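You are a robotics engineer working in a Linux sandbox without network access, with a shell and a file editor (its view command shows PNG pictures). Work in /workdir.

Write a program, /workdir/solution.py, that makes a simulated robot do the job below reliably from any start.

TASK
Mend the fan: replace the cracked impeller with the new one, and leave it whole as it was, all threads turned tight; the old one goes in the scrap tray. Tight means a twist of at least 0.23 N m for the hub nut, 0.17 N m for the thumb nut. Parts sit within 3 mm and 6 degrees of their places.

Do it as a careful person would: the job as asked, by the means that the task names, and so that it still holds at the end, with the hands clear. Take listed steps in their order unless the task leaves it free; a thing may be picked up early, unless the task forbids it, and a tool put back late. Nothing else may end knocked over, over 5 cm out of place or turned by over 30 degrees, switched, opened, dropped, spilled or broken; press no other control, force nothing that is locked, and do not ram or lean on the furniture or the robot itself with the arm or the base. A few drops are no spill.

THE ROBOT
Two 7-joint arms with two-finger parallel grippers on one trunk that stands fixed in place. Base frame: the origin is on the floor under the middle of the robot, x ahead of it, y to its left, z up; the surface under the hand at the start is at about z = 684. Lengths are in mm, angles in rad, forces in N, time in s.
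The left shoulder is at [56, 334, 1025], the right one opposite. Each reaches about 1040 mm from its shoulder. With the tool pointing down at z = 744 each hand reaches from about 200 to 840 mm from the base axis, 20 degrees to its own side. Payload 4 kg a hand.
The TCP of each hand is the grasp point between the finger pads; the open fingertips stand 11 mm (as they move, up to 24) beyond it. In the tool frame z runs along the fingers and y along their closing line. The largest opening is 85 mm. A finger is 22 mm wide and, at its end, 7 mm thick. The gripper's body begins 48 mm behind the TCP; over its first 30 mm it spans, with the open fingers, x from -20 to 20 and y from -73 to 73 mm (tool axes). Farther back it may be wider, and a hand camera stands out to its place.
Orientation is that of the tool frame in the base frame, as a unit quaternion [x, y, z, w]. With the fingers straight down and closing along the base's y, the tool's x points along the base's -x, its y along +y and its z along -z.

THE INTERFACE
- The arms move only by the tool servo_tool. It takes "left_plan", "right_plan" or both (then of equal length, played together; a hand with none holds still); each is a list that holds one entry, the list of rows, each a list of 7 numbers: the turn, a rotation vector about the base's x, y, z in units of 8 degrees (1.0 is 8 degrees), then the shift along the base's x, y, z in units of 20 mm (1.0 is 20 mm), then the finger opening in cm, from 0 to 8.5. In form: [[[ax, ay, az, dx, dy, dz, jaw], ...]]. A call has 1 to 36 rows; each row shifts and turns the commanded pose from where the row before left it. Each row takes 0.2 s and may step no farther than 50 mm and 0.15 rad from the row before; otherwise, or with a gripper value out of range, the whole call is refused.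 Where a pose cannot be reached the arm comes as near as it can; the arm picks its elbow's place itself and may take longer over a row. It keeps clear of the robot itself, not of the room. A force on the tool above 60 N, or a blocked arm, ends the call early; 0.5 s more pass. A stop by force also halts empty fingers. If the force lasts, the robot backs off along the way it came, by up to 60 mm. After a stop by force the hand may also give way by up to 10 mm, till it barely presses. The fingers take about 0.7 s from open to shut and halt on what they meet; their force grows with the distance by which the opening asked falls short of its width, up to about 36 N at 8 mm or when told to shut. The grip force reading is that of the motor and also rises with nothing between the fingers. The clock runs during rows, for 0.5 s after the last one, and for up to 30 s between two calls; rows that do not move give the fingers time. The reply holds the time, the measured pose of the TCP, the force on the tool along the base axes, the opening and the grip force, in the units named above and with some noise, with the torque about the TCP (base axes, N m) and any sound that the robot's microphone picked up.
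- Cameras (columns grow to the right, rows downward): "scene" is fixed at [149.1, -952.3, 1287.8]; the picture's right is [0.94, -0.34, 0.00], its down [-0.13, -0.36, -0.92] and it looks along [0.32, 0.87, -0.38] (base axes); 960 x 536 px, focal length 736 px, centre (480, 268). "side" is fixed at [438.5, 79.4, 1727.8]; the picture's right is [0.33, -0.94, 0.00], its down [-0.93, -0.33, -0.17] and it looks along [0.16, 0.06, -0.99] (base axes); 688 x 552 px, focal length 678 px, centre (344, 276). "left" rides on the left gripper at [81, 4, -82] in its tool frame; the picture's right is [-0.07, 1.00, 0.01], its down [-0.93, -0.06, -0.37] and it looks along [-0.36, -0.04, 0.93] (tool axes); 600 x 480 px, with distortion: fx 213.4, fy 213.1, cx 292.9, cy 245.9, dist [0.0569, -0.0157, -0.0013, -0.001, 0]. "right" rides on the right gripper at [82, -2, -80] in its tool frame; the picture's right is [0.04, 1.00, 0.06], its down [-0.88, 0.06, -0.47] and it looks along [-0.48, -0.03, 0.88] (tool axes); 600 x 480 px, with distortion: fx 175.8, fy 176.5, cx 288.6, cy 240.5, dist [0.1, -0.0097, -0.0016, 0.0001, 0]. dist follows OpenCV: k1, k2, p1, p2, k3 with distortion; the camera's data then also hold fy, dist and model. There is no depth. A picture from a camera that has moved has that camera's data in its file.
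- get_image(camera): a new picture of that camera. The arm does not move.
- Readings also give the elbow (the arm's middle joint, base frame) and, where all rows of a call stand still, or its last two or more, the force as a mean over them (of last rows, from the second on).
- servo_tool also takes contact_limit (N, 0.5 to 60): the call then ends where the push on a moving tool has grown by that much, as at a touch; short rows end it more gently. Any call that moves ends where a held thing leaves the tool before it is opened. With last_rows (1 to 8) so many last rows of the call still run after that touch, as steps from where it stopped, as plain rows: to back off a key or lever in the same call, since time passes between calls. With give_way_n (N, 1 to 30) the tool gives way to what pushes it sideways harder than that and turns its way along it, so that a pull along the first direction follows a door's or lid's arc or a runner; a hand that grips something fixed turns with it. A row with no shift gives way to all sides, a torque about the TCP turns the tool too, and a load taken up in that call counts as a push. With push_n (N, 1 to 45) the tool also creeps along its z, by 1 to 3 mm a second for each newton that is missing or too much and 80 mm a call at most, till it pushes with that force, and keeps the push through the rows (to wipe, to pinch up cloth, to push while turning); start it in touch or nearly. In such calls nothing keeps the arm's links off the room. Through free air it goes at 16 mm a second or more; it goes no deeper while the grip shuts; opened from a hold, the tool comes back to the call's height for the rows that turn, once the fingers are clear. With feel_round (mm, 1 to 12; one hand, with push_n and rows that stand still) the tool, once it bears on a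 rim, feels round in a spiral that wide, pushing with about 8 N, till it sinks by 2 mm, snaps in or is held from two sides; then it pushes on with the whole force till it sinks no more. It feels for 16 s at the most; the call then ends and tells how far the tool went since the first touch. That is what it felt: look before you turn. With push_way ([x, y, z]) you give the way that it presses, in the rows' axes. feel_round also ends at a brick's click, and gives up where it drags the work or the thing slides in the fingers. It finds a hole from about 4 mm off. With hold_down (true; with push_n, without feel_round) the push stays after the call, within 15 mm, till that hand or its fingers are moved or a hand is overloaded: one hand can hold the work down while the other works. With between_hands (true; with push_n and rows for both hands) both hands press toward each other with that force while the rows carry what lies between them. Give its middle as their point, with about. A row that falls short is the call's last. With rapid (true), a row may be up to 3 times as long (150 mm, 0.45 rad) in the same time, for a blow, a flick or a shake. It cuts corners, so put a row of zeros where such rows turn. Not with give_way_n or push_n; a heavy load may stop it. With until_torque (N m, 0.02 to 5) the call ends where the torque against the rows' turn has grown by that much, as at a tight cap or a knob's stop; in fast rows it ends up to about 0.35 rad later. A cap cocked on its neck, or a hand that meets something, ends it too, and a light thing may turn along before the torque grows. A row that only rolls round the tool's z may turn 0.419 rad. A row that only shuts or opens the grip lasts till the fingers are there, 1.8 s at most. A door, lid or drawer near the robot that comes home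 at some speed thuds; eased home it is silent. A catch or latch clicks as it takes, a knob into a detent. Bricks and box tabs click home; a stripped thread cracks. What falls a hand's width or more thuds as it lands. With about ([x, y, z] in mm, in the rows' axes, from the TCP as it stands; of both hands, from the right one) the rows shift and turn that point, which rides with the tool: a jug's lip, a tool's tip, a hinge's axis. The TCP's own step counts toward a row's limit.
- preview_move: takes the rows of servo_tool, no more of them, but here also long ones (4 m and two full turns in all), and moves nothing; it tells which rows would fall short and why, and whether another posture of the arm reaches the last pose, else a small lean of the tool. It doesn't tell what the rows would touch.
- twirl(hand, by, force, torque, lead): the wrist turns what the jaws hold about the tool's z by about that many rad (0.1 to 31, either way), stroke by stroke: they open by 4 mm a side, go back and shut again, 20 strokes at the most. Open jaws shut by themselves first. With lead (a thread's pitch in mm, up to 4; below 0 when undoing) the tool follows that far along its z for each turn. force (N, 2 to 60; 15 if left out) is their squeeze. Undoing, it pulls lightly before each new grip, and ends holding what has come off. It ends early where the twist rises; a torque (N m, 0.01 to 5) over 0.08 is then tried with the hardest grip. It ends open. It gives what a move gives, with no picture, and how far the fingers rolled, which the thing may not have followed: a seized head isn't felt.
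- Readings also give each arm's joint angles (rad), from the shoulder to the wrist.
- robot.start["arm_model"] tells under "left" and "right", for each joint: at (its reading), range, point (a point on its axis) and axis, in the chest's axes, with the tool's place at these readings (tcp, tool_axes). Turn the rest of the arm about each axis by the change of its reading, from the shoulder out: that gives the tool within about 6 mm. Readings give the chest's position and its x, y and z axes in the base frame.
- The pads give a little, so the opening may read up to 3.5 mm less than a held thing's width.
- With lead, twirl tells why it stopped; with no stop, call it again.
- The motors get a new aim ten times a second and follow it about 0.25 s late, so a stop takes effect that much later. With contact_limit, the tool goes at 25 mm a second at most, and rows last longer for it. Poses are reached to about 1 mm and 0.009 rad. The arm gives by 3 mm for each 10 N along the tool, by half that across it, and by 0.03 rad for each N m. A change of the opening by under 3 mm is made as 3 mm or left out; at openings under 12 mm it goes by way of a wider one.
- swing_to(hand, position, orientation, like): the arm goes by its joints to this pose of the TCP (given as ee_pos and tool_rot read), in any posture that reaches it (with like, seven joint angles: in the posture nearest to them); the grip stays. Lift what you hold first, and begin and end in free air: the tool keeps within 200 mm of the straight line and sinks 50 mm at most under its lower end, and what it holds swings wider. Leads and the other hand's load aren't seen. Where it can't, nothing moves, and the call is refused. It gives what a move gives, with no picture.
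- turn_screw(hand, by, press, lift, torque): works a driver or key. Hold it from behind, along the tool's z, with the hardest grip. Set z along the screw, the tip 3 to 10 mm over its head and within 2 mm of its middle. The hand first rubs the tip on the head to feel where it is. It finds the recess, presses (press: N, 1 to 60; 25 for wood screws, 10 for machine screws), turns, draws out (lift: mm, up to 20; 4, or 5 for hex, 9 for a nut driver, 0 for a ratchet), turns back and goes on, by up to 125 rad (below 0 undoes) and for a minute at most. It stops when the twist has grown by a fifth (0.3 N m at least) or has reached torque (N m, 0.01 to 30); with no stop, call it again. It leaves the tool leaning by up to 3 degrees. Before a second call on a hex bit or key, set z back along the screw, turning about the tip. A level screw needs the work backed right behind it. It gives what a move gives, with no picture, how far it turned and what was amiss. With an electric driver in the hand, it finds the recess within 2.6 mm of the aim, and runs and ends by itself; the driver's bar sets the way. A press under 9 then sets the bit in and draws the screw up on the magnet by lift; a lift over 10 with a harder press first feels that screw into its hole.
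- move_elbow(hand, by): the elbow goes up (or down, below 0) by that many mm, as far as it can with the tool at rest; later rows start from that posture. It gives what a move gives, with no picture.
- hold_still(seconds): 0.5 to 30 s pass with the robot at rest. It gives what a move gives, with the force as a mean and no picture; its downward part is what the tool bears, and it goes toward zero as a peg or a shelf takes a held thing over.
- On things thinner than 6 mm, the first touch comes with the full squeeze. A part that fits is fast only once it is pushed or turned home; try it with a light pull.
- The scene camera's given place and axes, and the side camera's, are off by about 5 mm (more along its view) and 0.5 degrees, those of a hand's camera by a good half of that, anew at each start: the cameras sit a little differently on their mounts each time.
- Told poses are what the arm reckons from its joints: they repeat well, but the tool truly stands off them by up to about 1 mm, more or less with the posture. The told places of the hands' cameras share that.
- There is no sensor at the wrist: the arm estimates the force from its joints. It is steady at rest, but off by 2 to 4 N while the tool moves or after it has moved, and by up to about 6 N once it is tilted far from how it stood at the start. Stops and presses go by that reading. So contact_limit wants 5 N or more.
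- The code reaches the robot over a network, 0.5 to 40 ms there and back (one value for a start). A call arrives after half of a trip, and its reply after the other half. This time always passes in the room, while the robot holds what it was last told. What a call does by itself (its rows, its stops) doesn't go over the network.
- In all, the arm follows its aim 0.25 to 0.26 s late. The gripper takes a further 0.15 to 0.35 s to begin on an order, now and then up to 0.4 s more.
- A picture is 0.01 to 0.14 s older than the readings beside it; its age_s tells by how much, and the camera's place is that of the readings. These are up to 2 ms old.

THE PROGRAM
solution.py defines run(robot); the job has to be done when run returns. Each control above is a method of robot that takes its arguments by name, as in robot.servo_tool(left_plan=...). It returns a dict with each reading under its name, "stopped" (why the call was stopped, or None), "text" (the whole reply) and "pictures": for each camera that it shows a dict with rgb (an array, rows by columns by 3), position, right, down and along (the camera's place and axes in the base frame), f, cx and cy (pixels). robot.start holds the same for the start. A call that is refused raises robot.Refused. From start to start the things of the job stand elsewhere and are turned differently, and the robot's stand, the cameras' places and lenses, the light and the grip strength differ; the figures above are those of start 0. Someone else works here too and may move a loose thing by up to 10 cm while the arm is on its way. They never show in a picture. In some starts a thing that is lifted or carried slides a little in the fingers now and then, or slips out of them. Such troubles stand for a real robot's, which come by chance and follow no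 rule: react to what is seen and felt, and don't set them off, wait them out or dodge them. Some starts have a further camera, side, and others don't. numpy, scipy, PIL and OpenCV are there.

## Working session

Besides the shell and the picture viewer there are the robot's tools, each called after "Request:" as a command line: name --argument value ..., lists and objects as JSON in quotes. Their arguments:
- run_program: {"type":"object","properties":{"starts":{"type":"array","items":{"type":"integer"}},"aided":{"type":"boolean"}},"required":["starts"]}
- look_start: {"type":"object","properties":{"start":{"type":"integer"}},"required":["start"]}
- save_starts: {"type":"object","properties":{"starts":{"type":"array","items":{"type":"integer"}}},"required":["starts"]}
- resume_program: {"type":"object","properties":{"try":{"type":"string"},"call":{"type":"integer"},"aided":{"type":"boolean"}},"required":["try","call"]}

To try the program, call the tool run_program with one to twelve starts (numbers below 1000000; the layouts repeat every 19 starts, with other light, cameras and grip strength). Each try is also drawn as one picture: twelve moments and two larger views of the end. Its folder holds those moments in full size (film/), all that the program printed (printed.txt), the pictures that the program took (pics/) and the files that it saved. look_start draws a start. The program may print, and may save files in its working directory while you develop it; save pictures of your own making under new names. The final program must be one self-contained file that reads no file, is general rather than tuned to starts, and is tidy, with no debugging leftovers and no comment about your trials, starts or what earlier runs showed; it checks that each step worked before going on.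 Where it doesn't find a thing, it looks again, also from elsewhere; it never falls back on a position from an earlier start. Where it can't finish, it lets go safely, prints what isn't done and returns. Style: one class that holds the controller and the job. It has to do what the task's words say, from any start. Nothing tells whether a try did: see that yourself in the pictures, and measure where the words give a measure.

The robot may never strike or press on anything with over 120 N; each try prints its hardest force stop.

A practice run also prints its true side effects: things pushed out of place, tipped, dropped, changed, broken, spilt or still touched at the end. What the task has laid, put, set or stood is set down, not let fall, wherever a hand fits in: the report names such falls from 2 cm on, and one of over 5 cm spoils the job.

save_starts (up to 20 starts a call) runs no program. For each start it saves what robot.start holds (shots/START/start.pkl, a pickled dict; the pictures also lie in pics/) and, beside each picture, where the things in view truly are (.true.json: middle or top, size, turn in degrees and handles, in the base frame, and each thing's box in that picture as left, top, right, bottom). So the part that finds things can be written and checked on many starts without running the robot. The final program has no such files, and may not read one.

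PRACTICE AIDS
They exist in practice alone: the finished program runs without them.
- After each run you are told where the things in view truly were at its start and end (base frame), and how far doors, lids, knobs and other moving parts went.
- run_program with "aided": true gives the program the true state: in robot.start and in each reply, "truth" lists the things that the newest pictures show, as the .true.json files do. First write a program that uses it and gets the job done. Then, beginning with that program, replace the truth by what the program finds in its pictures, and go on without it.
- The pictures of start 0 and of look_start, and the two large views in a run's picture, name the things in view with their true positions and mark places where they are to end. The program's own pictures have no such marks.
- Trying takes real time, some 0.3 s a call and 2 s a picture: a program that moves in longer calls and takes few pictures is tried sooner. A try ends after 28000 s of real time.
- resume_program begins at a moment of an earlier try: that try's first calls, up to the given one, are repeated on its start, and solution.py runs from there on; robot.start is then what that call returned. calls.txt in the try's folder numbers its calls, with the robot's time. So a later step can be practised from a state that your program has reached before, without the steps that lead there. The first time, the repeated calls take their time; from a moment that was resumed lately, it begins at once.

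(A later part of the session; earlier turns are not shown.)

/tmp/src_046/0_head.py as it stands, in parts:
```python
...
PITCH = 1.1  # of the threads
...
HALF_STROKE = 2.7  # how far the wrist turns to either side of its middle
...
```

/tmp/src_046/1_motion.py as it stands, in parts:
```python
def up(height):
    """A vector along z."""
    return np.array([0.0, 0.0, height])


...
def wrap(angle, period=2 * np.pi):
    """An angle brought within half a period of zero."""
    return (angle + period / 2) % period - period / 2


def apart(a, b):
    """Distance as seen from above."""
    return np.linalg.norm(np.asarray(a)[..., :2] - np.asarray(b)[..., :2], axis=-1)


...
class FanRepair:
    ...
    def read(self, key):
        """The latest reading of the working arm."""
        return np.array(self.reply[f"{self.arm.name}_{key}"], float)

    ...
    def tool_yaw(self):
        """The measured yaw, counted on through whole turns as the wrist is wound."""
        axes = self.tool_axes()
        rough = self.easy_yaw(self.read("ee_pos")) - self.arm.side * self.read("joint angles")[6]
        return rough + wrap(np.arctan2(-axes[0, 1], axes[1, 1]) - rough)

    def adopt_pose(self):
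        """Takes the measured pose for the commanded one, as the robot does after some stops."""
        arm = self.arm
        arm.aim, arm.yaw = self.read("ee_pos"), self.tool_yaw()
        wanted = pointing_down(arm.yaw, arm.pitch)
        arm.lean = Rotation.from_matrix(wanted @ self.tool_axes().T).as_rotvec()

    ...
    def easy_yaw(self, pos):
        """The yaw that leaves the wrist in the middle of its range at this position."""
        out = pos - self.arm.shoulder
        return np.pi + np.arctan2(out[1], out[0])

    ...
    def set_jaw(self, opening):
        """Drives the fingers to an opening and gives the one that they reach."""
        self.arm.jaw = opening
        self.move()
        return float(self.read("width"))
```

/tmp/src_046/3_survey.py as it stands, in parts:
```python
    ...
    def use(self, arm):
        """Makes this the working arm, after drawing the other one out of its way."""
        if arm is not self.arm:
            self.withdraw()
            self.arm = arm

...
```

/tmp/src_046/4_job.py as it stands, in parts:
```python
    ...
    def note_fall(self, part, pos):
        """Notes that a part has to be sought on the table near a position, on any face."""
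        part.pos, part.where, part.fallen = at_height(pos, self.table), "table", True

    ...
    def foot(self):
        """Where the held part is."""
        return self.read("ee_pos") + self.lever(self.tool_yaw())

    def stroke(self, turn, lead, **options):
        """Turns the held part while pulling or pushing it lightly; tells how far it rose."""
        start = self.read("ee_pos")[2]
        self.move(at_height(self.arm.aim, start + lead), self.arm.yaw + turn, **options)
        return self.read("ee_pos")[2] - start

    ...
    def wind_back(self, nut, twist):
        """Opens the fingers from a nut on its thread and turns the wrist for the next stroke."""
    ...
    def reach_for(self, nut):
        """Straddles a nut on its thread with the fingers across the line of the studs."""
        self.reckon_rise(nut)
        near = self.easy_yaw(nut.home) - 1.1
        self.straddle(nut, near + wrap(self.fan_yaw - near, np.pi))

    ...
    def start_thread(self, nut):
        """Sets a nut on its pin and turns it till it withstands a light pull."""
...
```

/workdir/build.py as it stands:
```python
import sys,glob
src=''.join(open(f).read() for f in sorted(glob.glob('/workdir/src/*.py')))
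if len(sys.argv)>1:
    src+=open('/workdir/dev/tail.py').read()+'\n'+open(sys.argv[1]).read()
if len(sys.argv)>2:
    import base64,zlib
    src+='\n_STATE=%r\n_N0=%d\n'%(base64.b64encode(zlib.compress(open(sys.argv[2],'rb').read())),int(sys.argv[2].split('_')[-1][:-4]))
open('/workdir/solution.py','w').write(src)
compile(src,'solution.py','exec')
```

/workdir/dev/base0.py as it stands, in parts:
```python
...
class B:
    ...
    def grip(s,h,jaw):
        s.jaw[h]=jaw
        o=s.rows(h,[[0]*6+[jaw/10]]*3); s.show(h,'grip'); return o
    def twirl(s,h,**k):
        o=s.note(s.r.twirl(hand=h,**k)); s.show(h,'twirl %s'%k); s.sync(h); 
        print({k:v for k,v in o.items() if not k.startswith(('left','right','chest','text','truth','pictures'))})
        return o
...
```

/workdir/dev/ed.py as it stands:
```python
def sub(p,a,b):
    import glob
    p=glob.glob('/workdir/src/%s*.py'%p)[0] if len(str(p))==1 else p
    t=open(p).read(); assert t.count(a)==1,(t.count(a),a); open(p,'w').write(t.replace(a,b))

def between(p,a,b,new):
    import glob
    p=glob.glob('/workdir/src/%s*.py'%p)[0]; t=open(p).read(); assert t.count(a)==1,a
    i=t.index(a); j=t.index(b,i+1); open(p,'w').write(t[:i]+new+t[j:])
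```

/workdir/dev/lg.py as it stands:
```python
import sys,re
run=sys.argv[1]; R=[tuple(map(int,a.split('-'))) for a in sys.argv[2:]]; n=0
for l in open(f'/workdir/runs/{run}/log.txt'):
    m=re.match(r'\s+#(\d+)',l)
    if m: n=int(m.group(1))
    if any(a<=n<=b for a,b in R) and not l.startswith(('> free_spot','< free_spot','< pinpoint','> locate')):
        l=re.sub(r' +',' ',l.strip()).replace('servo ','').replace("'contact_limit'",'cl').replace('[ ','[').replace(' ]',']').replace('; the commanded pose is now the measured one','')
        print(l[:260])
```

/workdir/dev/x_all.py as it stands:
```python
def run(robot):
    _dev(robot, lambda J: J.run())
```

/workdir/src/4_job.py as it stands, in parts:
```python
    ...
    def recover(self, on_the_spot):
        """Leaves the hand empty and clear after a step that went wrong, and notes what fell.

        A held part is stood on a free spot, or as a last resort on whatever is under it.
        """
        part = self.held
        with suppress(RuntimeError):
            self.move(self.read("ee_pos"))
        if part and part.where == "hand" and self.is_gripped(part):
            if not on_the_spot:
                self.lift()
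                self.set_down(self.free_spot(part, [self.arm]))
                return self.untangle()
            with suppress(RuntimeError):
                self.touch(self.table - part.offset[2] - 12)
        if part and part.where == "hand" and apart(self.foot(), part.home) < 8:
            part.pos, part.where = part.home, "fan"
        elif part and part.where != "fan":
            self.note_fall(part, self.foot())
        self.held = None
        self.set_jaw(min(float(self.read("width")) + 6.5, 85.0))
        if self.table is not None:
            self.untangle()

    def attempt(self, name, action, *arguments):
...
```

View /tmp/a.png

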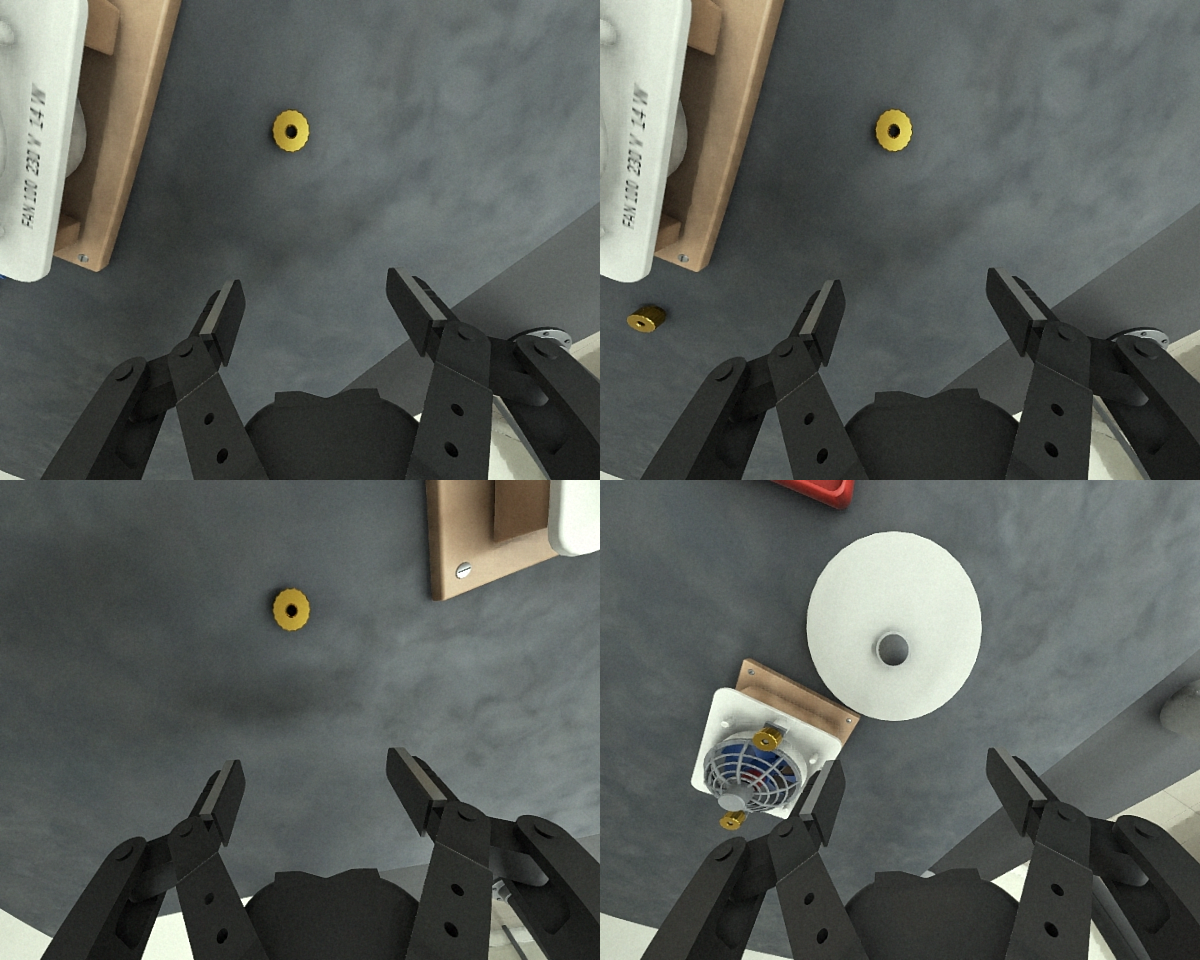

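```bash
cd /workdir && cat > /tmp/e.py <<'EOF'
exec(open('/workdir/dev/ed.py').read())
between(4, '    def screw_on(', '        top = nut.home + up(nut.height * self.tall)', '''    def run_down(self, nut):
        """Gives a nut back, with a light grip, the turns that it took to undo it."""
        while nut.wound > HALF_STROKE:
            nut.wound -= HALF_STROKE
            self.wind_back(nut, HALF_STROKE)
            self.set_jaw(nut.grip[0] * self.wide - 2.5)
            self.stroke(-2 * HALF_STROKE, -PITCH, until_torque=0.3)
            nut.wound -= max(self.easy_yaw(nut.home) - self.arm.yaw, 0.0)

    def tighten(self, nut):
        """Turns a nut to its torque, in strokes so short that the fingers stay off the guard."""
        across_studs = wrap(self.fan_yaw - self.easy_yaw(nut.home), np.pi)
        for _ in range(30):
            self.wind_back(nut, across_studs + 0.45)
            self.reply = self.robot.twirl(hand=self.arm.name, by=0.8, force=20, torque=nut.torque,
                                          lead=PITCH)
            self.adopt_pose()
            if "rose to the torque" in (self.reply["stopped"] or ""):
                return
        raise RuntimeError(f"the {nut.name} does not get tight")

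    def screw_on(self, nut):
        """Runs a nut down, tightens it and feels whether it is on its seat."""
        if nut.where == "fan":
            self.use(nut.arm)
            self.reach_for(nut)
        else:
            self.start_thread(nut)
        self.run_down(nut)
        self.tighten(nut)
''')
EOF
python3 /tmp/e.py && awk 'length>100{print FILENAME": "FNR}' src/*.py; python3 build.py dev/x_all.py
```

```text
(no output)
```

Request:
run_program --starts '[184,185,186,187,188,189,190,191,192,193,194,195]' --aided true

```text
start 184: the program ran to its end; ended at 1315 s after 703 calls; force stops 0; side effects: none; picture: runs/047_start184/film.png
truly, at the start (base frame, mm): new impeller middle [523.0, -357.0, 631.0], turned -128.0 degrees; finger guard middle [601.0, -1.0, 694.0], turned -91.0 degrees; hub nut middle [601.0, -1.0, 686.0], turned -91.0 degrees; thumb nut middle [603.0, 64.0, 687.0], turned -91.0 degrees; thumb nut middle [600.0, -67.0, 687.0], turned -91.0 degrees; front disc middle [601.0, -1.0, 699.0], turned -91.0 degrees; cracked impeller middle [602.0, -1.0, 669.0], turned -91.0 degrees; scrap tray top [541.0, 364.0, 623.0], turned -52.0 degrees; scrap tray middle [541.0, 364.0, 632.0], turned -52.0 degrees; leaflet middle [895.0, 59.0, 737.0], turned -73.0 degrees
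truly, at the end (base frame, mm): new impeller middle [602.0, -1.0, 669.0], turned -90.0 degrees; finger guard middle [601.0, -1.0, 694.0], turned -91.0 degrees; hub nut middle [601.0, -1.0, 686.0], turned -121.0 degrees; thumb nut middle [603.0, 64.0, 687.0], turned -74.0 degrees; thumb nut middle [600.0, -67.0, 687.0], turned -83.0 degrees; front disc middle [601.0, -1.0, 699.0], turned -91.0 degrees; cracked impeller middle [541.0, 368.0, 634.0], turned 22.0 degrees; scrap tray top [541.0, 364.0, 623.0], turned -52.0 degrees; scrap tray middle [541.0, 364.0, 632.0], turned -52.0 degrees
Trouble when trying to take the thumb nut off: the right arm was stopped: stopped in row 6 (right hand): the held thing left the tool; the commanded pose is now the measured one
The fan is mended.

start 185: the program ran to its end; ended at 1443 s after 770 calls; force stops 0; side effects: none; picture: runs/047_start185/film.png
truly, at the start (base frame, mm): new impeller middle [568.0, 248.0, 815.0], turned -24.0 degrees; finger guard middle [543.0, 88.0, 889.0], turned -84.0 degrees; thumb nut middle [536.0, 157.0, 881.0], turned -84.0 degrees; thumb nut middle [551.0, 19.0, 881.0], turned -84.0 degrees; front disc middle [543.0, 88.0, 896.0], turned -84.0 degrees; cracked impeller middle [544.0, 88.0, 859.0], turned -84.0 degrees; scrap tray top [678.0, -232.0, 806.0], turned -70.0 degrees
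truly, at the end (base frame, mm): new impeller middle [544.0, 87.0, 859.0], turned -134.0 degrees; finger guard middle [543.0, 89.0, 889.0], turned -83.0 degrees; thumb nut middle [551.0, 19.0, 881.0], turned -161.0 degrees; front disc middle [543.0, 88.0, 896.0], turned -84.0 degrees; cracked impeller middle [686.0, -230.0, 819.0], turned 177.0 degrees; scrap tray top [678.0, -232.0, 806.0], turned -70.0 degrees
The fan is mended.

start 186: the program ran to its end; ended at 1239 s after 710 calls; force stops 0; side effects: none; picture: runs/047_start186/film.png
truly, at the start (base frame, mm): new impeller middle [627.0, -148.0, 666.0], turned 52.0 degrees; finger guard middle [589.0, 109.0, 733.0], turned -86.0 degrees; hub nut middle [589.0, 109.0, 725.0], turned -86.0 degrees; thumb nut middle [585.0, 175.0, 725.0], turned -86.0 degrees; thumb nut middle [594.0, 43.0, 725.0], turned -86.0 degrees; front disc middle [589.0, 109.0, 739.0], turned -86.0 degrees; cracked impeller middle [590.0, 109.0, 706.0], turned -86.0 degrees; scrap tray top [603.0, 328.0, 658.0], turned -114.0 degrees; scrap tray middle [603.0, 328.0, 667.0], turned -114.0 degrees; leaflet middle [831.0, 62.0, 771.0], turned -79.0 degrees
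truly, at the end (base frame, mm): new impeller middle [589.0, 110.0, 706.0], turned 17.0 degrees; finger guard middle [590.0, 110.0, 733.0], turned -86.0 degrees; hub nut middle [589.0, 109.0, 725.0], turned 157.0 degrees; thumb nut middle [594.0, 43.0, 725.0], turned 135.0 degrees; front disc middle [589.0, 109.0, 739.0], turned 4.0 degrees; cracked impeller middle [602.0, 329.0, 669.0], turned -63.0 degrees; scrap tray middle [603.0, 328.0, 667.0], turned -114.0 degrees
Trouble when trying to fit the front disc: the left arm was stopped: stopped in row 4 (left hand): the held thing left the tool; the commanded pose is now the measured one
Trouble when trying to fit the front disc: the fingers missed the front disc
The fan is mended.

start 187: the program ran to its end; ended at 1207 s after 624 calls; force stops 0; side effects: none; picture: runs/047_start187/film.png
truly, at the start (base frame, mm): new impeller middle [577.0, 214.0, 702.0], turned 94.0 degrees; finger guard middle [614.0, 36.0, 766.0], turned -91.0 degrees; hub nut middle [614.0, 36.0, 759.0], turned -91.0 degrees; thumb nut middle [615.0, 99.0, 759.0], turned -91.0 degrees; thumb nut middle [614.0, -28.0, 759.0], turned -91.0 degrees; front disc middle [614.0, 36.0, 772.0], turned -91.0 degrees; cracked impeller middle [615.0, 36.0, 740.0], turned -91.0 degrees; scrap tray top [455.0, -137.0, 694.0], turned -73.0 degrees; scrap tray middle [455.0, -137.0, 703.0], turned -73.0 degrees
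truly, at the end (base frame, mm): new impeller middle [614.0, 36.0, 740.0], turned 64.0 degrees; finger guard middle [615.0, 36.0, 766.0], turned -91.0 degrees; hub nut middle [614.0, 36.0, 759.0], turned -40.0 degrees; thumb nut middle [615.0, 99.0, 759.0], turned 2.0 degrees; thumb nut middle [614.0, -28.0, 759.0], turned -59.0 degrees; front disc middle [614.0, 36.0, 772.0], turned -91.0 degrees; cracked impeller middle [454.0, -137.0, 705.0], turned -112.0 degrees; scrap tray top [455.0, -137.0, 694.0], turned -73.0 degrees
The fan is mended.

start 188: the program ran to its end; ended at 1302 s after 687 calls; force stops 0; side effects: none; picture: runs/047_start188/film.png
truly, at the start (base frame, mm): new impeller middle [526.0, 390.0, 752.0], turned -120.0 degrees; finger guard middle [570.0, 93.0, 820.0], turned -84.0 degrees; thumb nut middle [563.0, 160.0, 812.0], turned -84.0 degrees; thumb nut middle [577.0, 26.0, 812.0], turned -84.0 degrees; front disc middle [570.0, 93.0, 826.0], turned -84.0 degrees; cracked impeller middle [571.0, 93.0, 793.0], turned -84.0 degrees; scrap tray top [600.0, -147.0, 744.0], turned -127.0 degrees; scrap tray middle [600.0, -147.0, 754.0], turned -127.0 degrees; leaflet middle [790.0, 90.0, 863.0], turned -87.0 degrees
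truly, at the end (base frame, mm): new impeller middle [571.0, 92.0, 793.0], turned -135.0 degrees; finger guard middle [571.0, 94.0, 820.0], turned -84.0 degrees; thumb nut middle [577.0, 26.0, 812.0], turned -166.0 degrees; front disc middle [570.0, 93.0, 826.0], turned -84.0 degrees; cracked impeller middle [602.0, -145.0, 755.0], turned -33.0 degrees; scrap tray top [600.0, -147.0, 744.0], turned -127.0 degrees
The fan is mended.

start 189: the program ran to its end; ended at 1118 s after 623 calls; force stops 0; side effects: none; picture: runs/047_start189/film.png
truly, at the start (base frame, mm): new impeller middle [505.0, 27.0, 668.0], turned -177.0 degrees; finger guard middle [459.0, -130.0, 733.0], turned -97.0 degrees; thumb nut middle [467.0, -64.0, 726.0], turned -97.0 degrees; thumb nut middle [451.0, -197.0, 726.0], turned -97.0 degrees; front disc middle [459.0, -130.0, 739.0], turned -97.0 degrees; scrap tray top [345.0, -426.0, 661.0], turned -40.0 degrees; scrap tray middle [345.0, -426.0, 670.0], turned -40.0 degrees
truly, at the end (base frame, mm): new impeller middle [459.0, -131.0, 707.0], turned 161.0 degrees; finger guard middle [459.0, -130.0, 733.0], turned -97.0 degrees; thumb nut middle [467.0, -64.0, 726.0], turned 137.0 degrees; thumb nut middle [451.0, -197.0, 726.0], turned 129.0 degrees; front disc middle [459.0, -130.0, 739.0], turned -97.0 degrees; cracked impeller middle [348.0, -427.0, 672.0], turned -142.0 degrees; scrap tray top [345.0, -426.0, 661.0], turned -40.0 degrees; scrap tray middle [345.0, -426.0, 670.0], turned -40.0 degrees
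The fan is mended.

start 190: the program ran to its end; ended at 1343 s after 720 calls; force stops 0; side effects: none; picture: runs/047_start190/film.png
truly, at the start (base frame, mm): new impeller middle [509.0, 305.0, 695.0], turned 135.0 degrees; finger guard middle [647.0, 120.0, 760.0], turned -87.0 degrees; hub nut middle [647.0, 120.0, 752.0], turned -87.0 degrees; thumb nut middle [643.0, 183.0, 753.0], turned -87.0 degrees; thumb nut middle [650.0, 56.0, 753.0], turned -87.0 degrees; front disc middle [647.0, 120.0, 766.0], turned -87.0 degrees; cracked impeller middle [648.0, 120.0, 734.0], turned -87.0 degrees; scrap tray top [656.0, -84.0, 687.0], turned -53.0 degrees; scrap tray middle [656.0, -84.0, 697.0], turned -53.0 degrees
truly, at the end (base frame, mm): new impeller middle [646.0, 120.0, 734.0], turned 67.0 degrees; finger guard middle [646.0, 120.0, 760.0], turned -87.0 degrees; hub nut middle [647.0, 120.0, 752.0], turned 28.0 degrees; thumb nut middle [643.0, 183.0, 753.0], turned -178.0 degrees; thumb nut middle [650.0, 56.0, 753.0], turned -145.0 degrees; front disc middle [647.0, 120.0, 766.0], turned -87.0 degrees; cracked impeller middle [660.0, -85.0, 699.0], turned 175.0 degrees; scrap tray top [657.0, -83.0, 687.0], turned -53.0 degrees
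Trouble when trying to fit the hub nut: the fingers missed the hub nut
The fan is mended.

start 191: the program ran to its end; ended at 1378 s after 718 calls; force stops 0; side effects: none; picture: runs/047_start191/film.png
truly, at the start (base frame, mm): new impeller middle [369.0, -304.0, 660.0], turned -65.0 degrees; finger guard middle [518.0, 3.0, 724.0], turned -90.0 degrees; hub nut middle [518.0, 3.0, 717.0], turned -90.0 degrees; thumb nut middle [518.0, 67.0, 717.0], turned -90.0 degrees; thumb nut middle [518.0, -60.0, 717.0], turned -90.0 degrees; front disc middle [518.0, 3.0, 730.0], turned -90.0 degrees; cracked impeller middle [519.0, 3.0, 699.0], turned -90.0 degrees; scrap tray top [510.0, 270.0, 653.0], turned -107.0 degrees; scrap tray middle [510.0, 270.0, 662.0], turned -107.0 degrees
truly, at the end (base frame, mm): new impeller middle [517.0, 3.0, 699.0], turned 115.0 degrees; finger guard middle [518.0, 4.0, 724.0], turned -91.0 degrees; hub nut middle [518.0, 3.0, 717.0], turned -28.0 degrees; thumb nut middle [518.0, -60.0, 717.0], turned -19.0 degrees; front disc middle [518.0, 3.0, 730.0], turned -90.0 degrees; cracked impeller middle [510.0, 272.0, 664.0], turned -63.0 degrees; scrap tray top [511.0, 270.0, 653.0], turned -107.0 degrees; scrap tray middle [511.0, 270.0, 662.0], turned -107.0 degrees
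The fan is mended.

start 192: the program ran to its end; ended at 1326 s after 680 calls; force stops 0; side effects: none; picture: runs/047_start192/film.png
truly, at the start (base frame, mm): new impeller middle [421.0, -267.0, 839.0], turned 73.0 degrees; finger guard middle [537.0, 30.0, 914.0], turned -87.0 degrees; thumb nut middle [533.0, 103.0, 905.0], turned -87.0 degrees; thumb nut middle [540.0, -44.0, 905.0], turned -87.0 degrees; front disc middle [537.0, 30.0, 920.0], turned -87.0 degrees; cracked impeller middle [538.0, 30.0, 884.0], turned -87.0 degrees; scrap tray top [469.0, 262.0, 830.0], turned 131.0 degrees; scrap tray middle [469.0, 262.0, 841.0], turned 131.0 degrees
truly, at the end (base frame, mm): new impeller middle [536.0, 31.0, 884.0], turned 15.0 degrees; finger guard middle [536.0, 31.0, 914.0], turned -88.0 degrees; hub nut middle [537.0, 30.0, 905.0], turned 147.0 degrees; thumb nut middle [533.0, 103.0, 905.0], turned 132.0 degrees; thumb nut middle [540.0, -44.0, 905.0], turned 139.0 degrees; front disc middle [537.0, 30.0, 920.0], turned -87.0 degrees; cracked impeller middle [470.0, 263.0, 843.0], turned -65.0 degrees; scrap tray top [469.0, 262.0, 830.0], turned 131.0 degrees; scrap tray middle [469.0, 262.0, 841.0], turned 131.0 degrees
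The fan is mended.

start 193: the program ran to its end; ended at 1218 s after 644 calls; force stops 0; side effects: none; picture: runs/047_start193/film.png
truly, at the start (base frame, mm): new impeller middle [478.0, 146.0, 865.0], turned 162.0 degrees; finger guard middle [556.0, -147.0, 944.0], turned -96.0 degrees; thumb nut middle [564.0, -78.0, 935.0], turned -96.0 degrees; thumb nut middle [549.0, -217.0, 935.0], turned -96.0 degrees; front disc middle [556.0, -147.0, 950.0], turned -96.0 degrees; cracked impeller middle [557.0, -147.0, 912.0], turned -96.0 degrees; scrap tray top [506.0, -431.0, 855.0], turned -85.0 degrees; scrap tray middle [506.0, -431.0, 867.0], turned -85.0 degrees
truly, at the end (base frame, mm): new impeller middle [556.0, -148.0, 912.0], turned 108.0 degrees; finger guard middle [557.0, -146.0, 943.0], turned -96.0 degrees; thumb nut middle [564.0, -78.0, 935.0], turned 18.0 degrees; thumb nut middle [549.0, -217.0, 935.0], turned 14.0 degrees; front disc middle [556.0, -147.0, 950.0], turned -96.0 degrees; cracked impeller middle [507.0, -432.0, 869.0], turned -129.0 degrees; scrap tray top [507.0, -432.0, 855.0], turned -85.0 degrees; scrap tray middle [507.0, -432.0, 867.0], turned -85.0 degrees
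Trouble when trying to take the front disc off: the front disc found no footing
The fan is mended.

start 194: the program ran to its end; ended at 1296 s after 659 calls; force stops 0; side effects: none; picture: runs/047_start194/film.png
truly, at the start (base frame, mm): new impeller middle [436.0, 120.0, 818.0], turned -145.0 degrees; finger guard middle [639.0, 3.0, 900.0], turned -84.0 degrees; hub nut middle [639.0, 3.0, 891.0], turned -84.0 degrees; thumb nut middle [631.0, 74.0, 891.0], turned -84.0 degrees; thumb nut middle [646.0, -68.0, 891.0], turned -84.0 degrees; front disc middle [639.0, 3.0, 908.0], turned -84.0 degrees; cracked impeller middle [640.0, 3.0, 867.0], turned -84.0 degrees; scrap tray top [684.0, -240.0, 808.0], turned -89.0 degrees
truly, at the end (base frame, mm): new impeller middle [640.0, 2.0, 867.0], turned -135.0 degrees; finger guard middle [638.0, 4.0, 900.0], turned -84.0 degrees; hub nut middle [639.0, 3.0, 891.0], turned 148.0 degrees; thumb nut middle [631.0, 74.0, 891.0], turned 144.0 degrees; thumb nut middle [646.0, -68.0, 891.0], turned 146.0 degrees; front disc middle [639.0, 3.0, 908.0], turned -84.0 degrees; cracked impeller middle [686.0, -238.0, 822.0], turned -179.0 degrees; scrap tray top [684.0, -240.0, 808.0], turned -89.0 degrees
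The fan is mended.

start 195: the program ran to its end; ended at 1076 s after 581 calls; force stops 0; side effects: none; picture: runs/047_start195/film.png
truly, at the start (base frame, mm): new impeller middle [456.0, -204.0, 777.0], turned -43.0 degrees; finger guard middle [550.0, 89.0, 846.0], turned -90.0 degrees; thumb nut middle [550.0, 160.0, 838.0], turned -90.0 degrees; thumb nut middle [549.0, 17.0, 838.0], turned -90.0 degrees; front disc middle [550.0, 89.0, 852.0], turned -90.0 degrees; cracked impeller middle [551.0, 89.0, 819.0], turned -90.0 degrees; scrap tray top [516.0, 394.0, 769.0], turned 69.0 degrees; scrap tray middle [516.0, 394.0, 779.0], turned 69.0 degrees
truly, at the end (base frame, mm): new impeller middle [550.0, 89.0, 819.0], turned -38.0 degrees; finger guard middle [550.0, 89.0, 846.0], turned -90.0 degrees; thumb nut middle [550.0, 160.0, 838.0], turned 168.0 degrees; thumb nut middle [549.0, 17.0, 838.0], turned -174.0 degrees; front disc middle [550.0, 89.0, 852.0], turned -90.0 degrees; cracked impeller middle [518.0, 393.0, 781.0], turned -56.0 degrees; scrap tray top [516.0, 394.0, 769.0], turned 69.0 degrees; scrap tray middle [516.0, 394.0, 779.0], turned 69.0 degrees
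The fan is mended.
```

```bash
cd /workdir && for d in runs/047_*; do echo -n "${d:9}: "; grep -h " twirl " $d/log.txt | sed -E "s/.*'torque': 0.([0-9]+).*fingers rolled: ([-0-9.]+)\|strokes: ([0-9]+)(.*)/\1:\2x\3\4/; s/\|stopped: the twist at the wrist rose to the torque asked for/ T/" | tr '\n' ';'; echo; done
```

```text
start184: 34:0.489x2 T;27:0.017x2 T;27:0.157x2 T;
start185: 34:0.803x1;34:0.803x1;34:0.803x1;34:0.489x2 T;27:0.157x2 T;27:0.803x1;27:0.803x1;27:0.803x1;27:0.803x1;27:0.803x1;27:0.349x2 T;
start186: 34:0.175x2 T;27:0.122x2 T;27:0.175x2 T;
start187: 34:0.017x2 T;27:0.349x2 T;27:0.017x2 T;
start188: 34:0.122x2 T;27:0.175x2 T;27:0.017x2 T;
start189: 34:0.017x2 T;27:0.017x2 T;27:0.035x2 T;
start190: 34:0.175x2 T;27:0.0x2 T;27:0.017x2 T;
start191: 34:0.244x2 T;27:0.175x2 T;27:0.332x2 T;
start192: 34:0.122x2 T;27:0.524x2 T;27:0.803x1;27:0.017x2 T;
start193: 34:0.157x2 T;27:0.035x2 T;27:0.017x2 T;
start194: 34:0.017x2 T;27:0.017x2 T;27:0.017x2 T;
start195: 34:0.017x2 T;27:0.262x2 T;27:0.471x2 T;
```

```bash
cd /workdir && n=$(grep -n "put_on \[front disc" runs/047_start186/log.txt | head -1 | cut -d: -f1); tail -n +$n runs/047_start186/log.txt | grep "HELD\|CMP\|!!\|HEARD\|recover\|stand_up\|< feel" | sed 's/  */ /g' | cut -c1-150 | head -50; echo; python3 dev/lg.py 047_start193 44-75 | sed 's/j123 \[[^]]*\]//' | grep -v vote | cut -c1-160
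```

```text
 CMP front disc [423.7 -48. 654.4] err [ 0.7 -1. 0.4] yaw -108.8 -109.0 tilt 0
 HELD front disc [-0.7 1.1 -0.3] tilt 0 yaw -109.0
 HELD front disc [-1.4 1. -1.1] tilt 0 yaw -109.0
 HELD front disc [-0.5 0.7 -0.6] tilt 0 yaw -86.0
 HELD front disc [ -22.1 -11.7 -109.5] tilt 0 yaw -59.0
!! insert RuntimeError('the left arm was stopped: stopped in row 4 (left hand): the held thing left the tool; the commanded pose is now the measured o
!! put_on RuntimeError('the left arm was stopped: stopped in row 4 (left hand): the held thing left the tool; the commanded pose is now the measured o
> recover [False] #600
 HELD front disc [ -22.1 -11.8 -109.3] tilt 0 yaw -59.0
> stand_up [front disc] #606
 CMP front disc [455.8 -11.1 654.4] err [ 0.8 -1.1 0.4] yaw -147.1 -59.0 tilt 0
 CMP front disc [455.9 -11.3 654.4] err [ 46.9 -76.3 0.4] yaw -154.8 -59.0 tilt 0
!! pick RuntimeError('the fingers missed the front disc')
!! put_on RuntimeError('the fingers missed the front disc')
> recover [False] #655
 CMP front disc [409.7 63.8 654.4] err [ 0.7 -1.2 0.4] yaw -149.5 -59.0 tilt 0
 HELD front disc [-1.6 1.3 -0.1] tilt 0 yaw -59.0
 HELD front disc [-1.9 1.3 -0.1] tilt 0 yaw -59.0
 HELD front disc [-0.9 -0. -0.5] tilt 0 yaw 4.0
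 HELD front disc [-0.7 0.3 -0.3] tilt 0 yaw 4.0
 HELD front disc [-1.4 -0.6 -0.5] tilt 0 yaw 4.0
 HELD front disc [-1. 0.3 -0.9] tilt 0 yaw 4.0
 HELD front disc [-0.9 0.3 -0.5] tilt 0 yaw 4.0
 HELD front disc [-1. 0.3 -0.7] tilt 0 yaw 4.0
 HELD front disc [-1.6 -0.1 -0.3] tilt 0 yaw 4.0
< feel_height 778.537
 HEARD {'stopped': "stopped in row 16 (left hand): the force on the tool changed by as much as was asked; the commanded pose now lies on the row's lin
< feel_height 777.437

#44 84s r [395.4 -148.1 875.2] yaw -105.7 F [0.5 -0.9 2.5] Mz 0.14 w 0.0 41.7 j7 0.562  {cl: 6.0} TOUCH
#45 85s r [394.9 -147.7 887.3] yaw -105.7 F [0.1 -0.5 0.1] Mz 0.03 w 0.0 41.3 j7 0.572 
< feel_height 851.237
> take_off [front disc] #45
> checked_spot [front disc,[right]] #45
> look_round [[364. -148. 851.2]] #45
#46 88s r [395.3 -147.9 1017.8] yaw -105.8 F [-0.1 -0.4 1.] Mz -0.01 w 0.0 41.1 j7 0.681 
#47 90s r [299.9 -184.7 1047.3] yaw -149.1 F [1.1 -0.6 0.7] Mz 0.16 w 0.0 40.8 j7 0.019 
#48 91s r [299.8 -185. 1047.4] yaw -149.1 F [0.8 -0.7 0.3] Mz 0.1 w 84.7 0.0 j7 0.021 
#49 PIC
< look_round view
< checked_spot [364. -148. 851.2]
> pull_loose [front disc] #49
#50 94s r [555.7 -148.3 1034.6] yaw -159.6 F [-0.3 0.6 1.4] Mz -0.04 w 40.8 0.0 j7 -0.101 
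#51 95s r [555.7 -148.1 1023.3] yaw -159.6 F [0.7 -0.4 1.7] Mz 0.14 w 40.5 0.0 j7 -0.103  {cl: 20}
#52 97s r [555.7 -148.1 1022.4] yaw -159.6 F [1. -0.1 1.6] Mz 0.14 w 40.5 0.1 j7 -0.103 
#53 98s r [557.2 -148.2 1024.6] yaw -160.1 F [0.7 -1. 0.8] Mz 0.23 w 40.8 0.1 j7 -0.11 
#54 99s r [556.8 -147.8 1024.] yaw -159.7 F [0.4 -0.7 0.9] Mz 0.16 w 40.8 0.1 j7 -0.103 
#55 102s r [556.6 -147.3 1003.5] yaw -159.9 F [0.1 -0.8 0.3] Mz 0.1 w 40.8 0.1 j7 -0.108  {cl: 6.0}
#56 103s r [556.8 -147.7 1003.6] yaw -159.9 F [0.3 -1.4 0.7] Mz 0.08 w 28.9 53.8 j7 -0.108 
#57 105s r [556.8 -147.6 1021.] yaw -159.9 F [0.6 -0.4 -0.4] Mz 0.04 w 28.9 53.7 j7 -0.103  {cl: 50} heard: pop
HEARD {'stopped': None, 'time_s': 105.1, 'heard': 'pop'} pop
HELD front disc [-0.5 0.7 -1.5] tilt 1 yaw -96.0
#58 106s r [556.7 -147.6 1020.8] yaw -159.9 F [0.6 -0.3 -0.4] Mz 0.03 w 28.9 53.2 j7 -0.103 
HELD front disc [-0.4 0.7 -1.3] tilt 1 yaw -96.0
#59 107s r [556.8 -147.7 1020.9] yaw -159.9 F [0.6 -0.3 -0.4] Mz 0.04 w 28.9 53.2 j7 -0.103  {cl: 12}
HELD front disc [-0.5 0.8 -1.4] tilt 1 yaw -96.0
> set_down [[364. -148. 851.2]] #59
#60 108s r [556. -147.6 1076.2] yaw -159.9 F [0.2 0. -0.7] Mz 0.2 w 28.6 53.5 j7 -0.093 
HELD front disc [-0.7 0.7 -1.7] tilt 1 yaw -100.0
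#61 110s r [363.5 -147.9 1047.7] yaw -159.7 F [1.4 0.2 0.3] Mz 0.13 w 28.6 54.2 j7 -0.236 
HELD front disc [-0.2 -0. -1.2] tilt 1 yaw -100.0
#62 111s r [363.9 -147.6 1047.4] yaw -137.7 F [1. -0.9 -0.2] Mz 0.11 w 28.6 53.9 j7 0.087 
HELD front disc [-0.7 -0.2 -1.9] tilt 1 yaw -78.0
#63 119s r [363.7 -147.5 975.8] yaw -137.8 F [1.3 -1. 1.2] Mz 0.13 w 28.6 53.5 j7 0.028  {cl: 6.0}
HELD front disc [-0.5 -0.3 -1.3] tilt 1 yaw -78.0
#64 120s r [364.5 -147.5 966.] yaw -137.8 F [0.3 -1.6 1.2] Mz 0.11 w 0.0 35.7 j7 0.016  {cl: 6.0} stopped in row 6 (right hand): the held thing left the tool
HELD front disc [-10.3 3.7 -17.5] tilt 0 yaw -92.0
#65 122s r [364.6 -147.6 964.6] yaw -137.8 F [0.1 -0.6 1.6] Mz 0.13 w 0.0 36.0 j7 0.014  {cl: 6.0} TOUCH
HELD front disc [-10.4 3.8 -16.1] tilt 0 yaw -92.0
#66 123s r [364.6 -147.6 964.6] yaw -137.8 F [-0.3 -0.6 2.] Mz 0.16 w 0.0 37.7 j7 0.014  {cl: 6.0} TOUCH
HELD front disc [-10.4 3.8 -16.1] tilt 0 yaw -92.0
!! set_down RuntimeError('the front disc found no footing')
!! take_off RuntimeError('the front disc found no footing')
> recover [False] #66
#67 124s r [364.6 -147.6 964.6] yaw -137.8 F [-0.2 -0.5 1.9] Mz 0.13 w 0.0 36.0 j7 0.016 
HELD front disc [-10.4 3.8 -16.1] tilt 0 yaw -92.0
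#68 125s r [364.5 -147.8 964.9] yaw -137.8 F [0.1 -0.9 1.5] Mz 0.13 w 6.1 0.1 j7 0.014 
> untangle [] #68
#69 126s r [364.2 -147.1 1000.] yaw -137.9 F [1. -1.1 0.2] Mz 0.03 w 6.1 0.1 j7 0.049 
#70 127s r [364.3 -147.5 999.6] yaw -137.8 F [1.2 -1.1 0.2] Mz 0.02 w 6.1 0.1 j7 0.051 
#71 128s r [364.3 -147.7 1086.] yaw -137.8 F [-0.1 -0.9 0.3] Mz 0.07 w 6.1 0.0 j7 0.108 
#72 130s r swing [430. -270.2 1126.2] yaw -180.0 F [0.5 0.1 0.7] Mz 0.04 w 6.1 0.0 j7 -0.185  {'position': [430.0, -270.0, 1126.2370621035955]}
> stand_up [front disc] #72
> look_round [[364.4 -147.8 851.2]] #72
#73 132s r [300.3 -184.8 1047.3] yaw -148.9 F [2.2 -0.9 0.7] Mz -0.07 w 6.1 0.0 j7 0.023 
#74 134s r [300.6 -184.8 1047.5] yaw -149.0 F [2.2 -0.8 0.6] Mz -0.07 w 85.3 0.0 j7 0.023 
#75 PIC
< look_round view
> pinpoint [front disc,[364.4 -147.8 851.2]] #75
```

```bash
cd /workdir && cat > /tmp/e.py <<'EOF'
exec(open('/workdir/dev/ed.py').read())
sub(4, '''        if part and part.where == "hand" and apart(self.foot(), part.home) < 8:
            part.pos, part.where = part.home, "fan"
        elif part and part.where != "fan":
            self.note_fall(part, self.foot())
''', '''        if part and part.where != "fan":
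            part.yaw = self.tool_yaw() + part.turn
            if part.where == "hand" and apart(self.foot(), part.home) < 8:
                part.pos, part.where = part.home, "fan"
            else:
                self.note_fall(part, self.foot())
''')
EOF
python3 /tmp/e.py && python3 build.py dev/x_all.py
```

```text
(no output)
```

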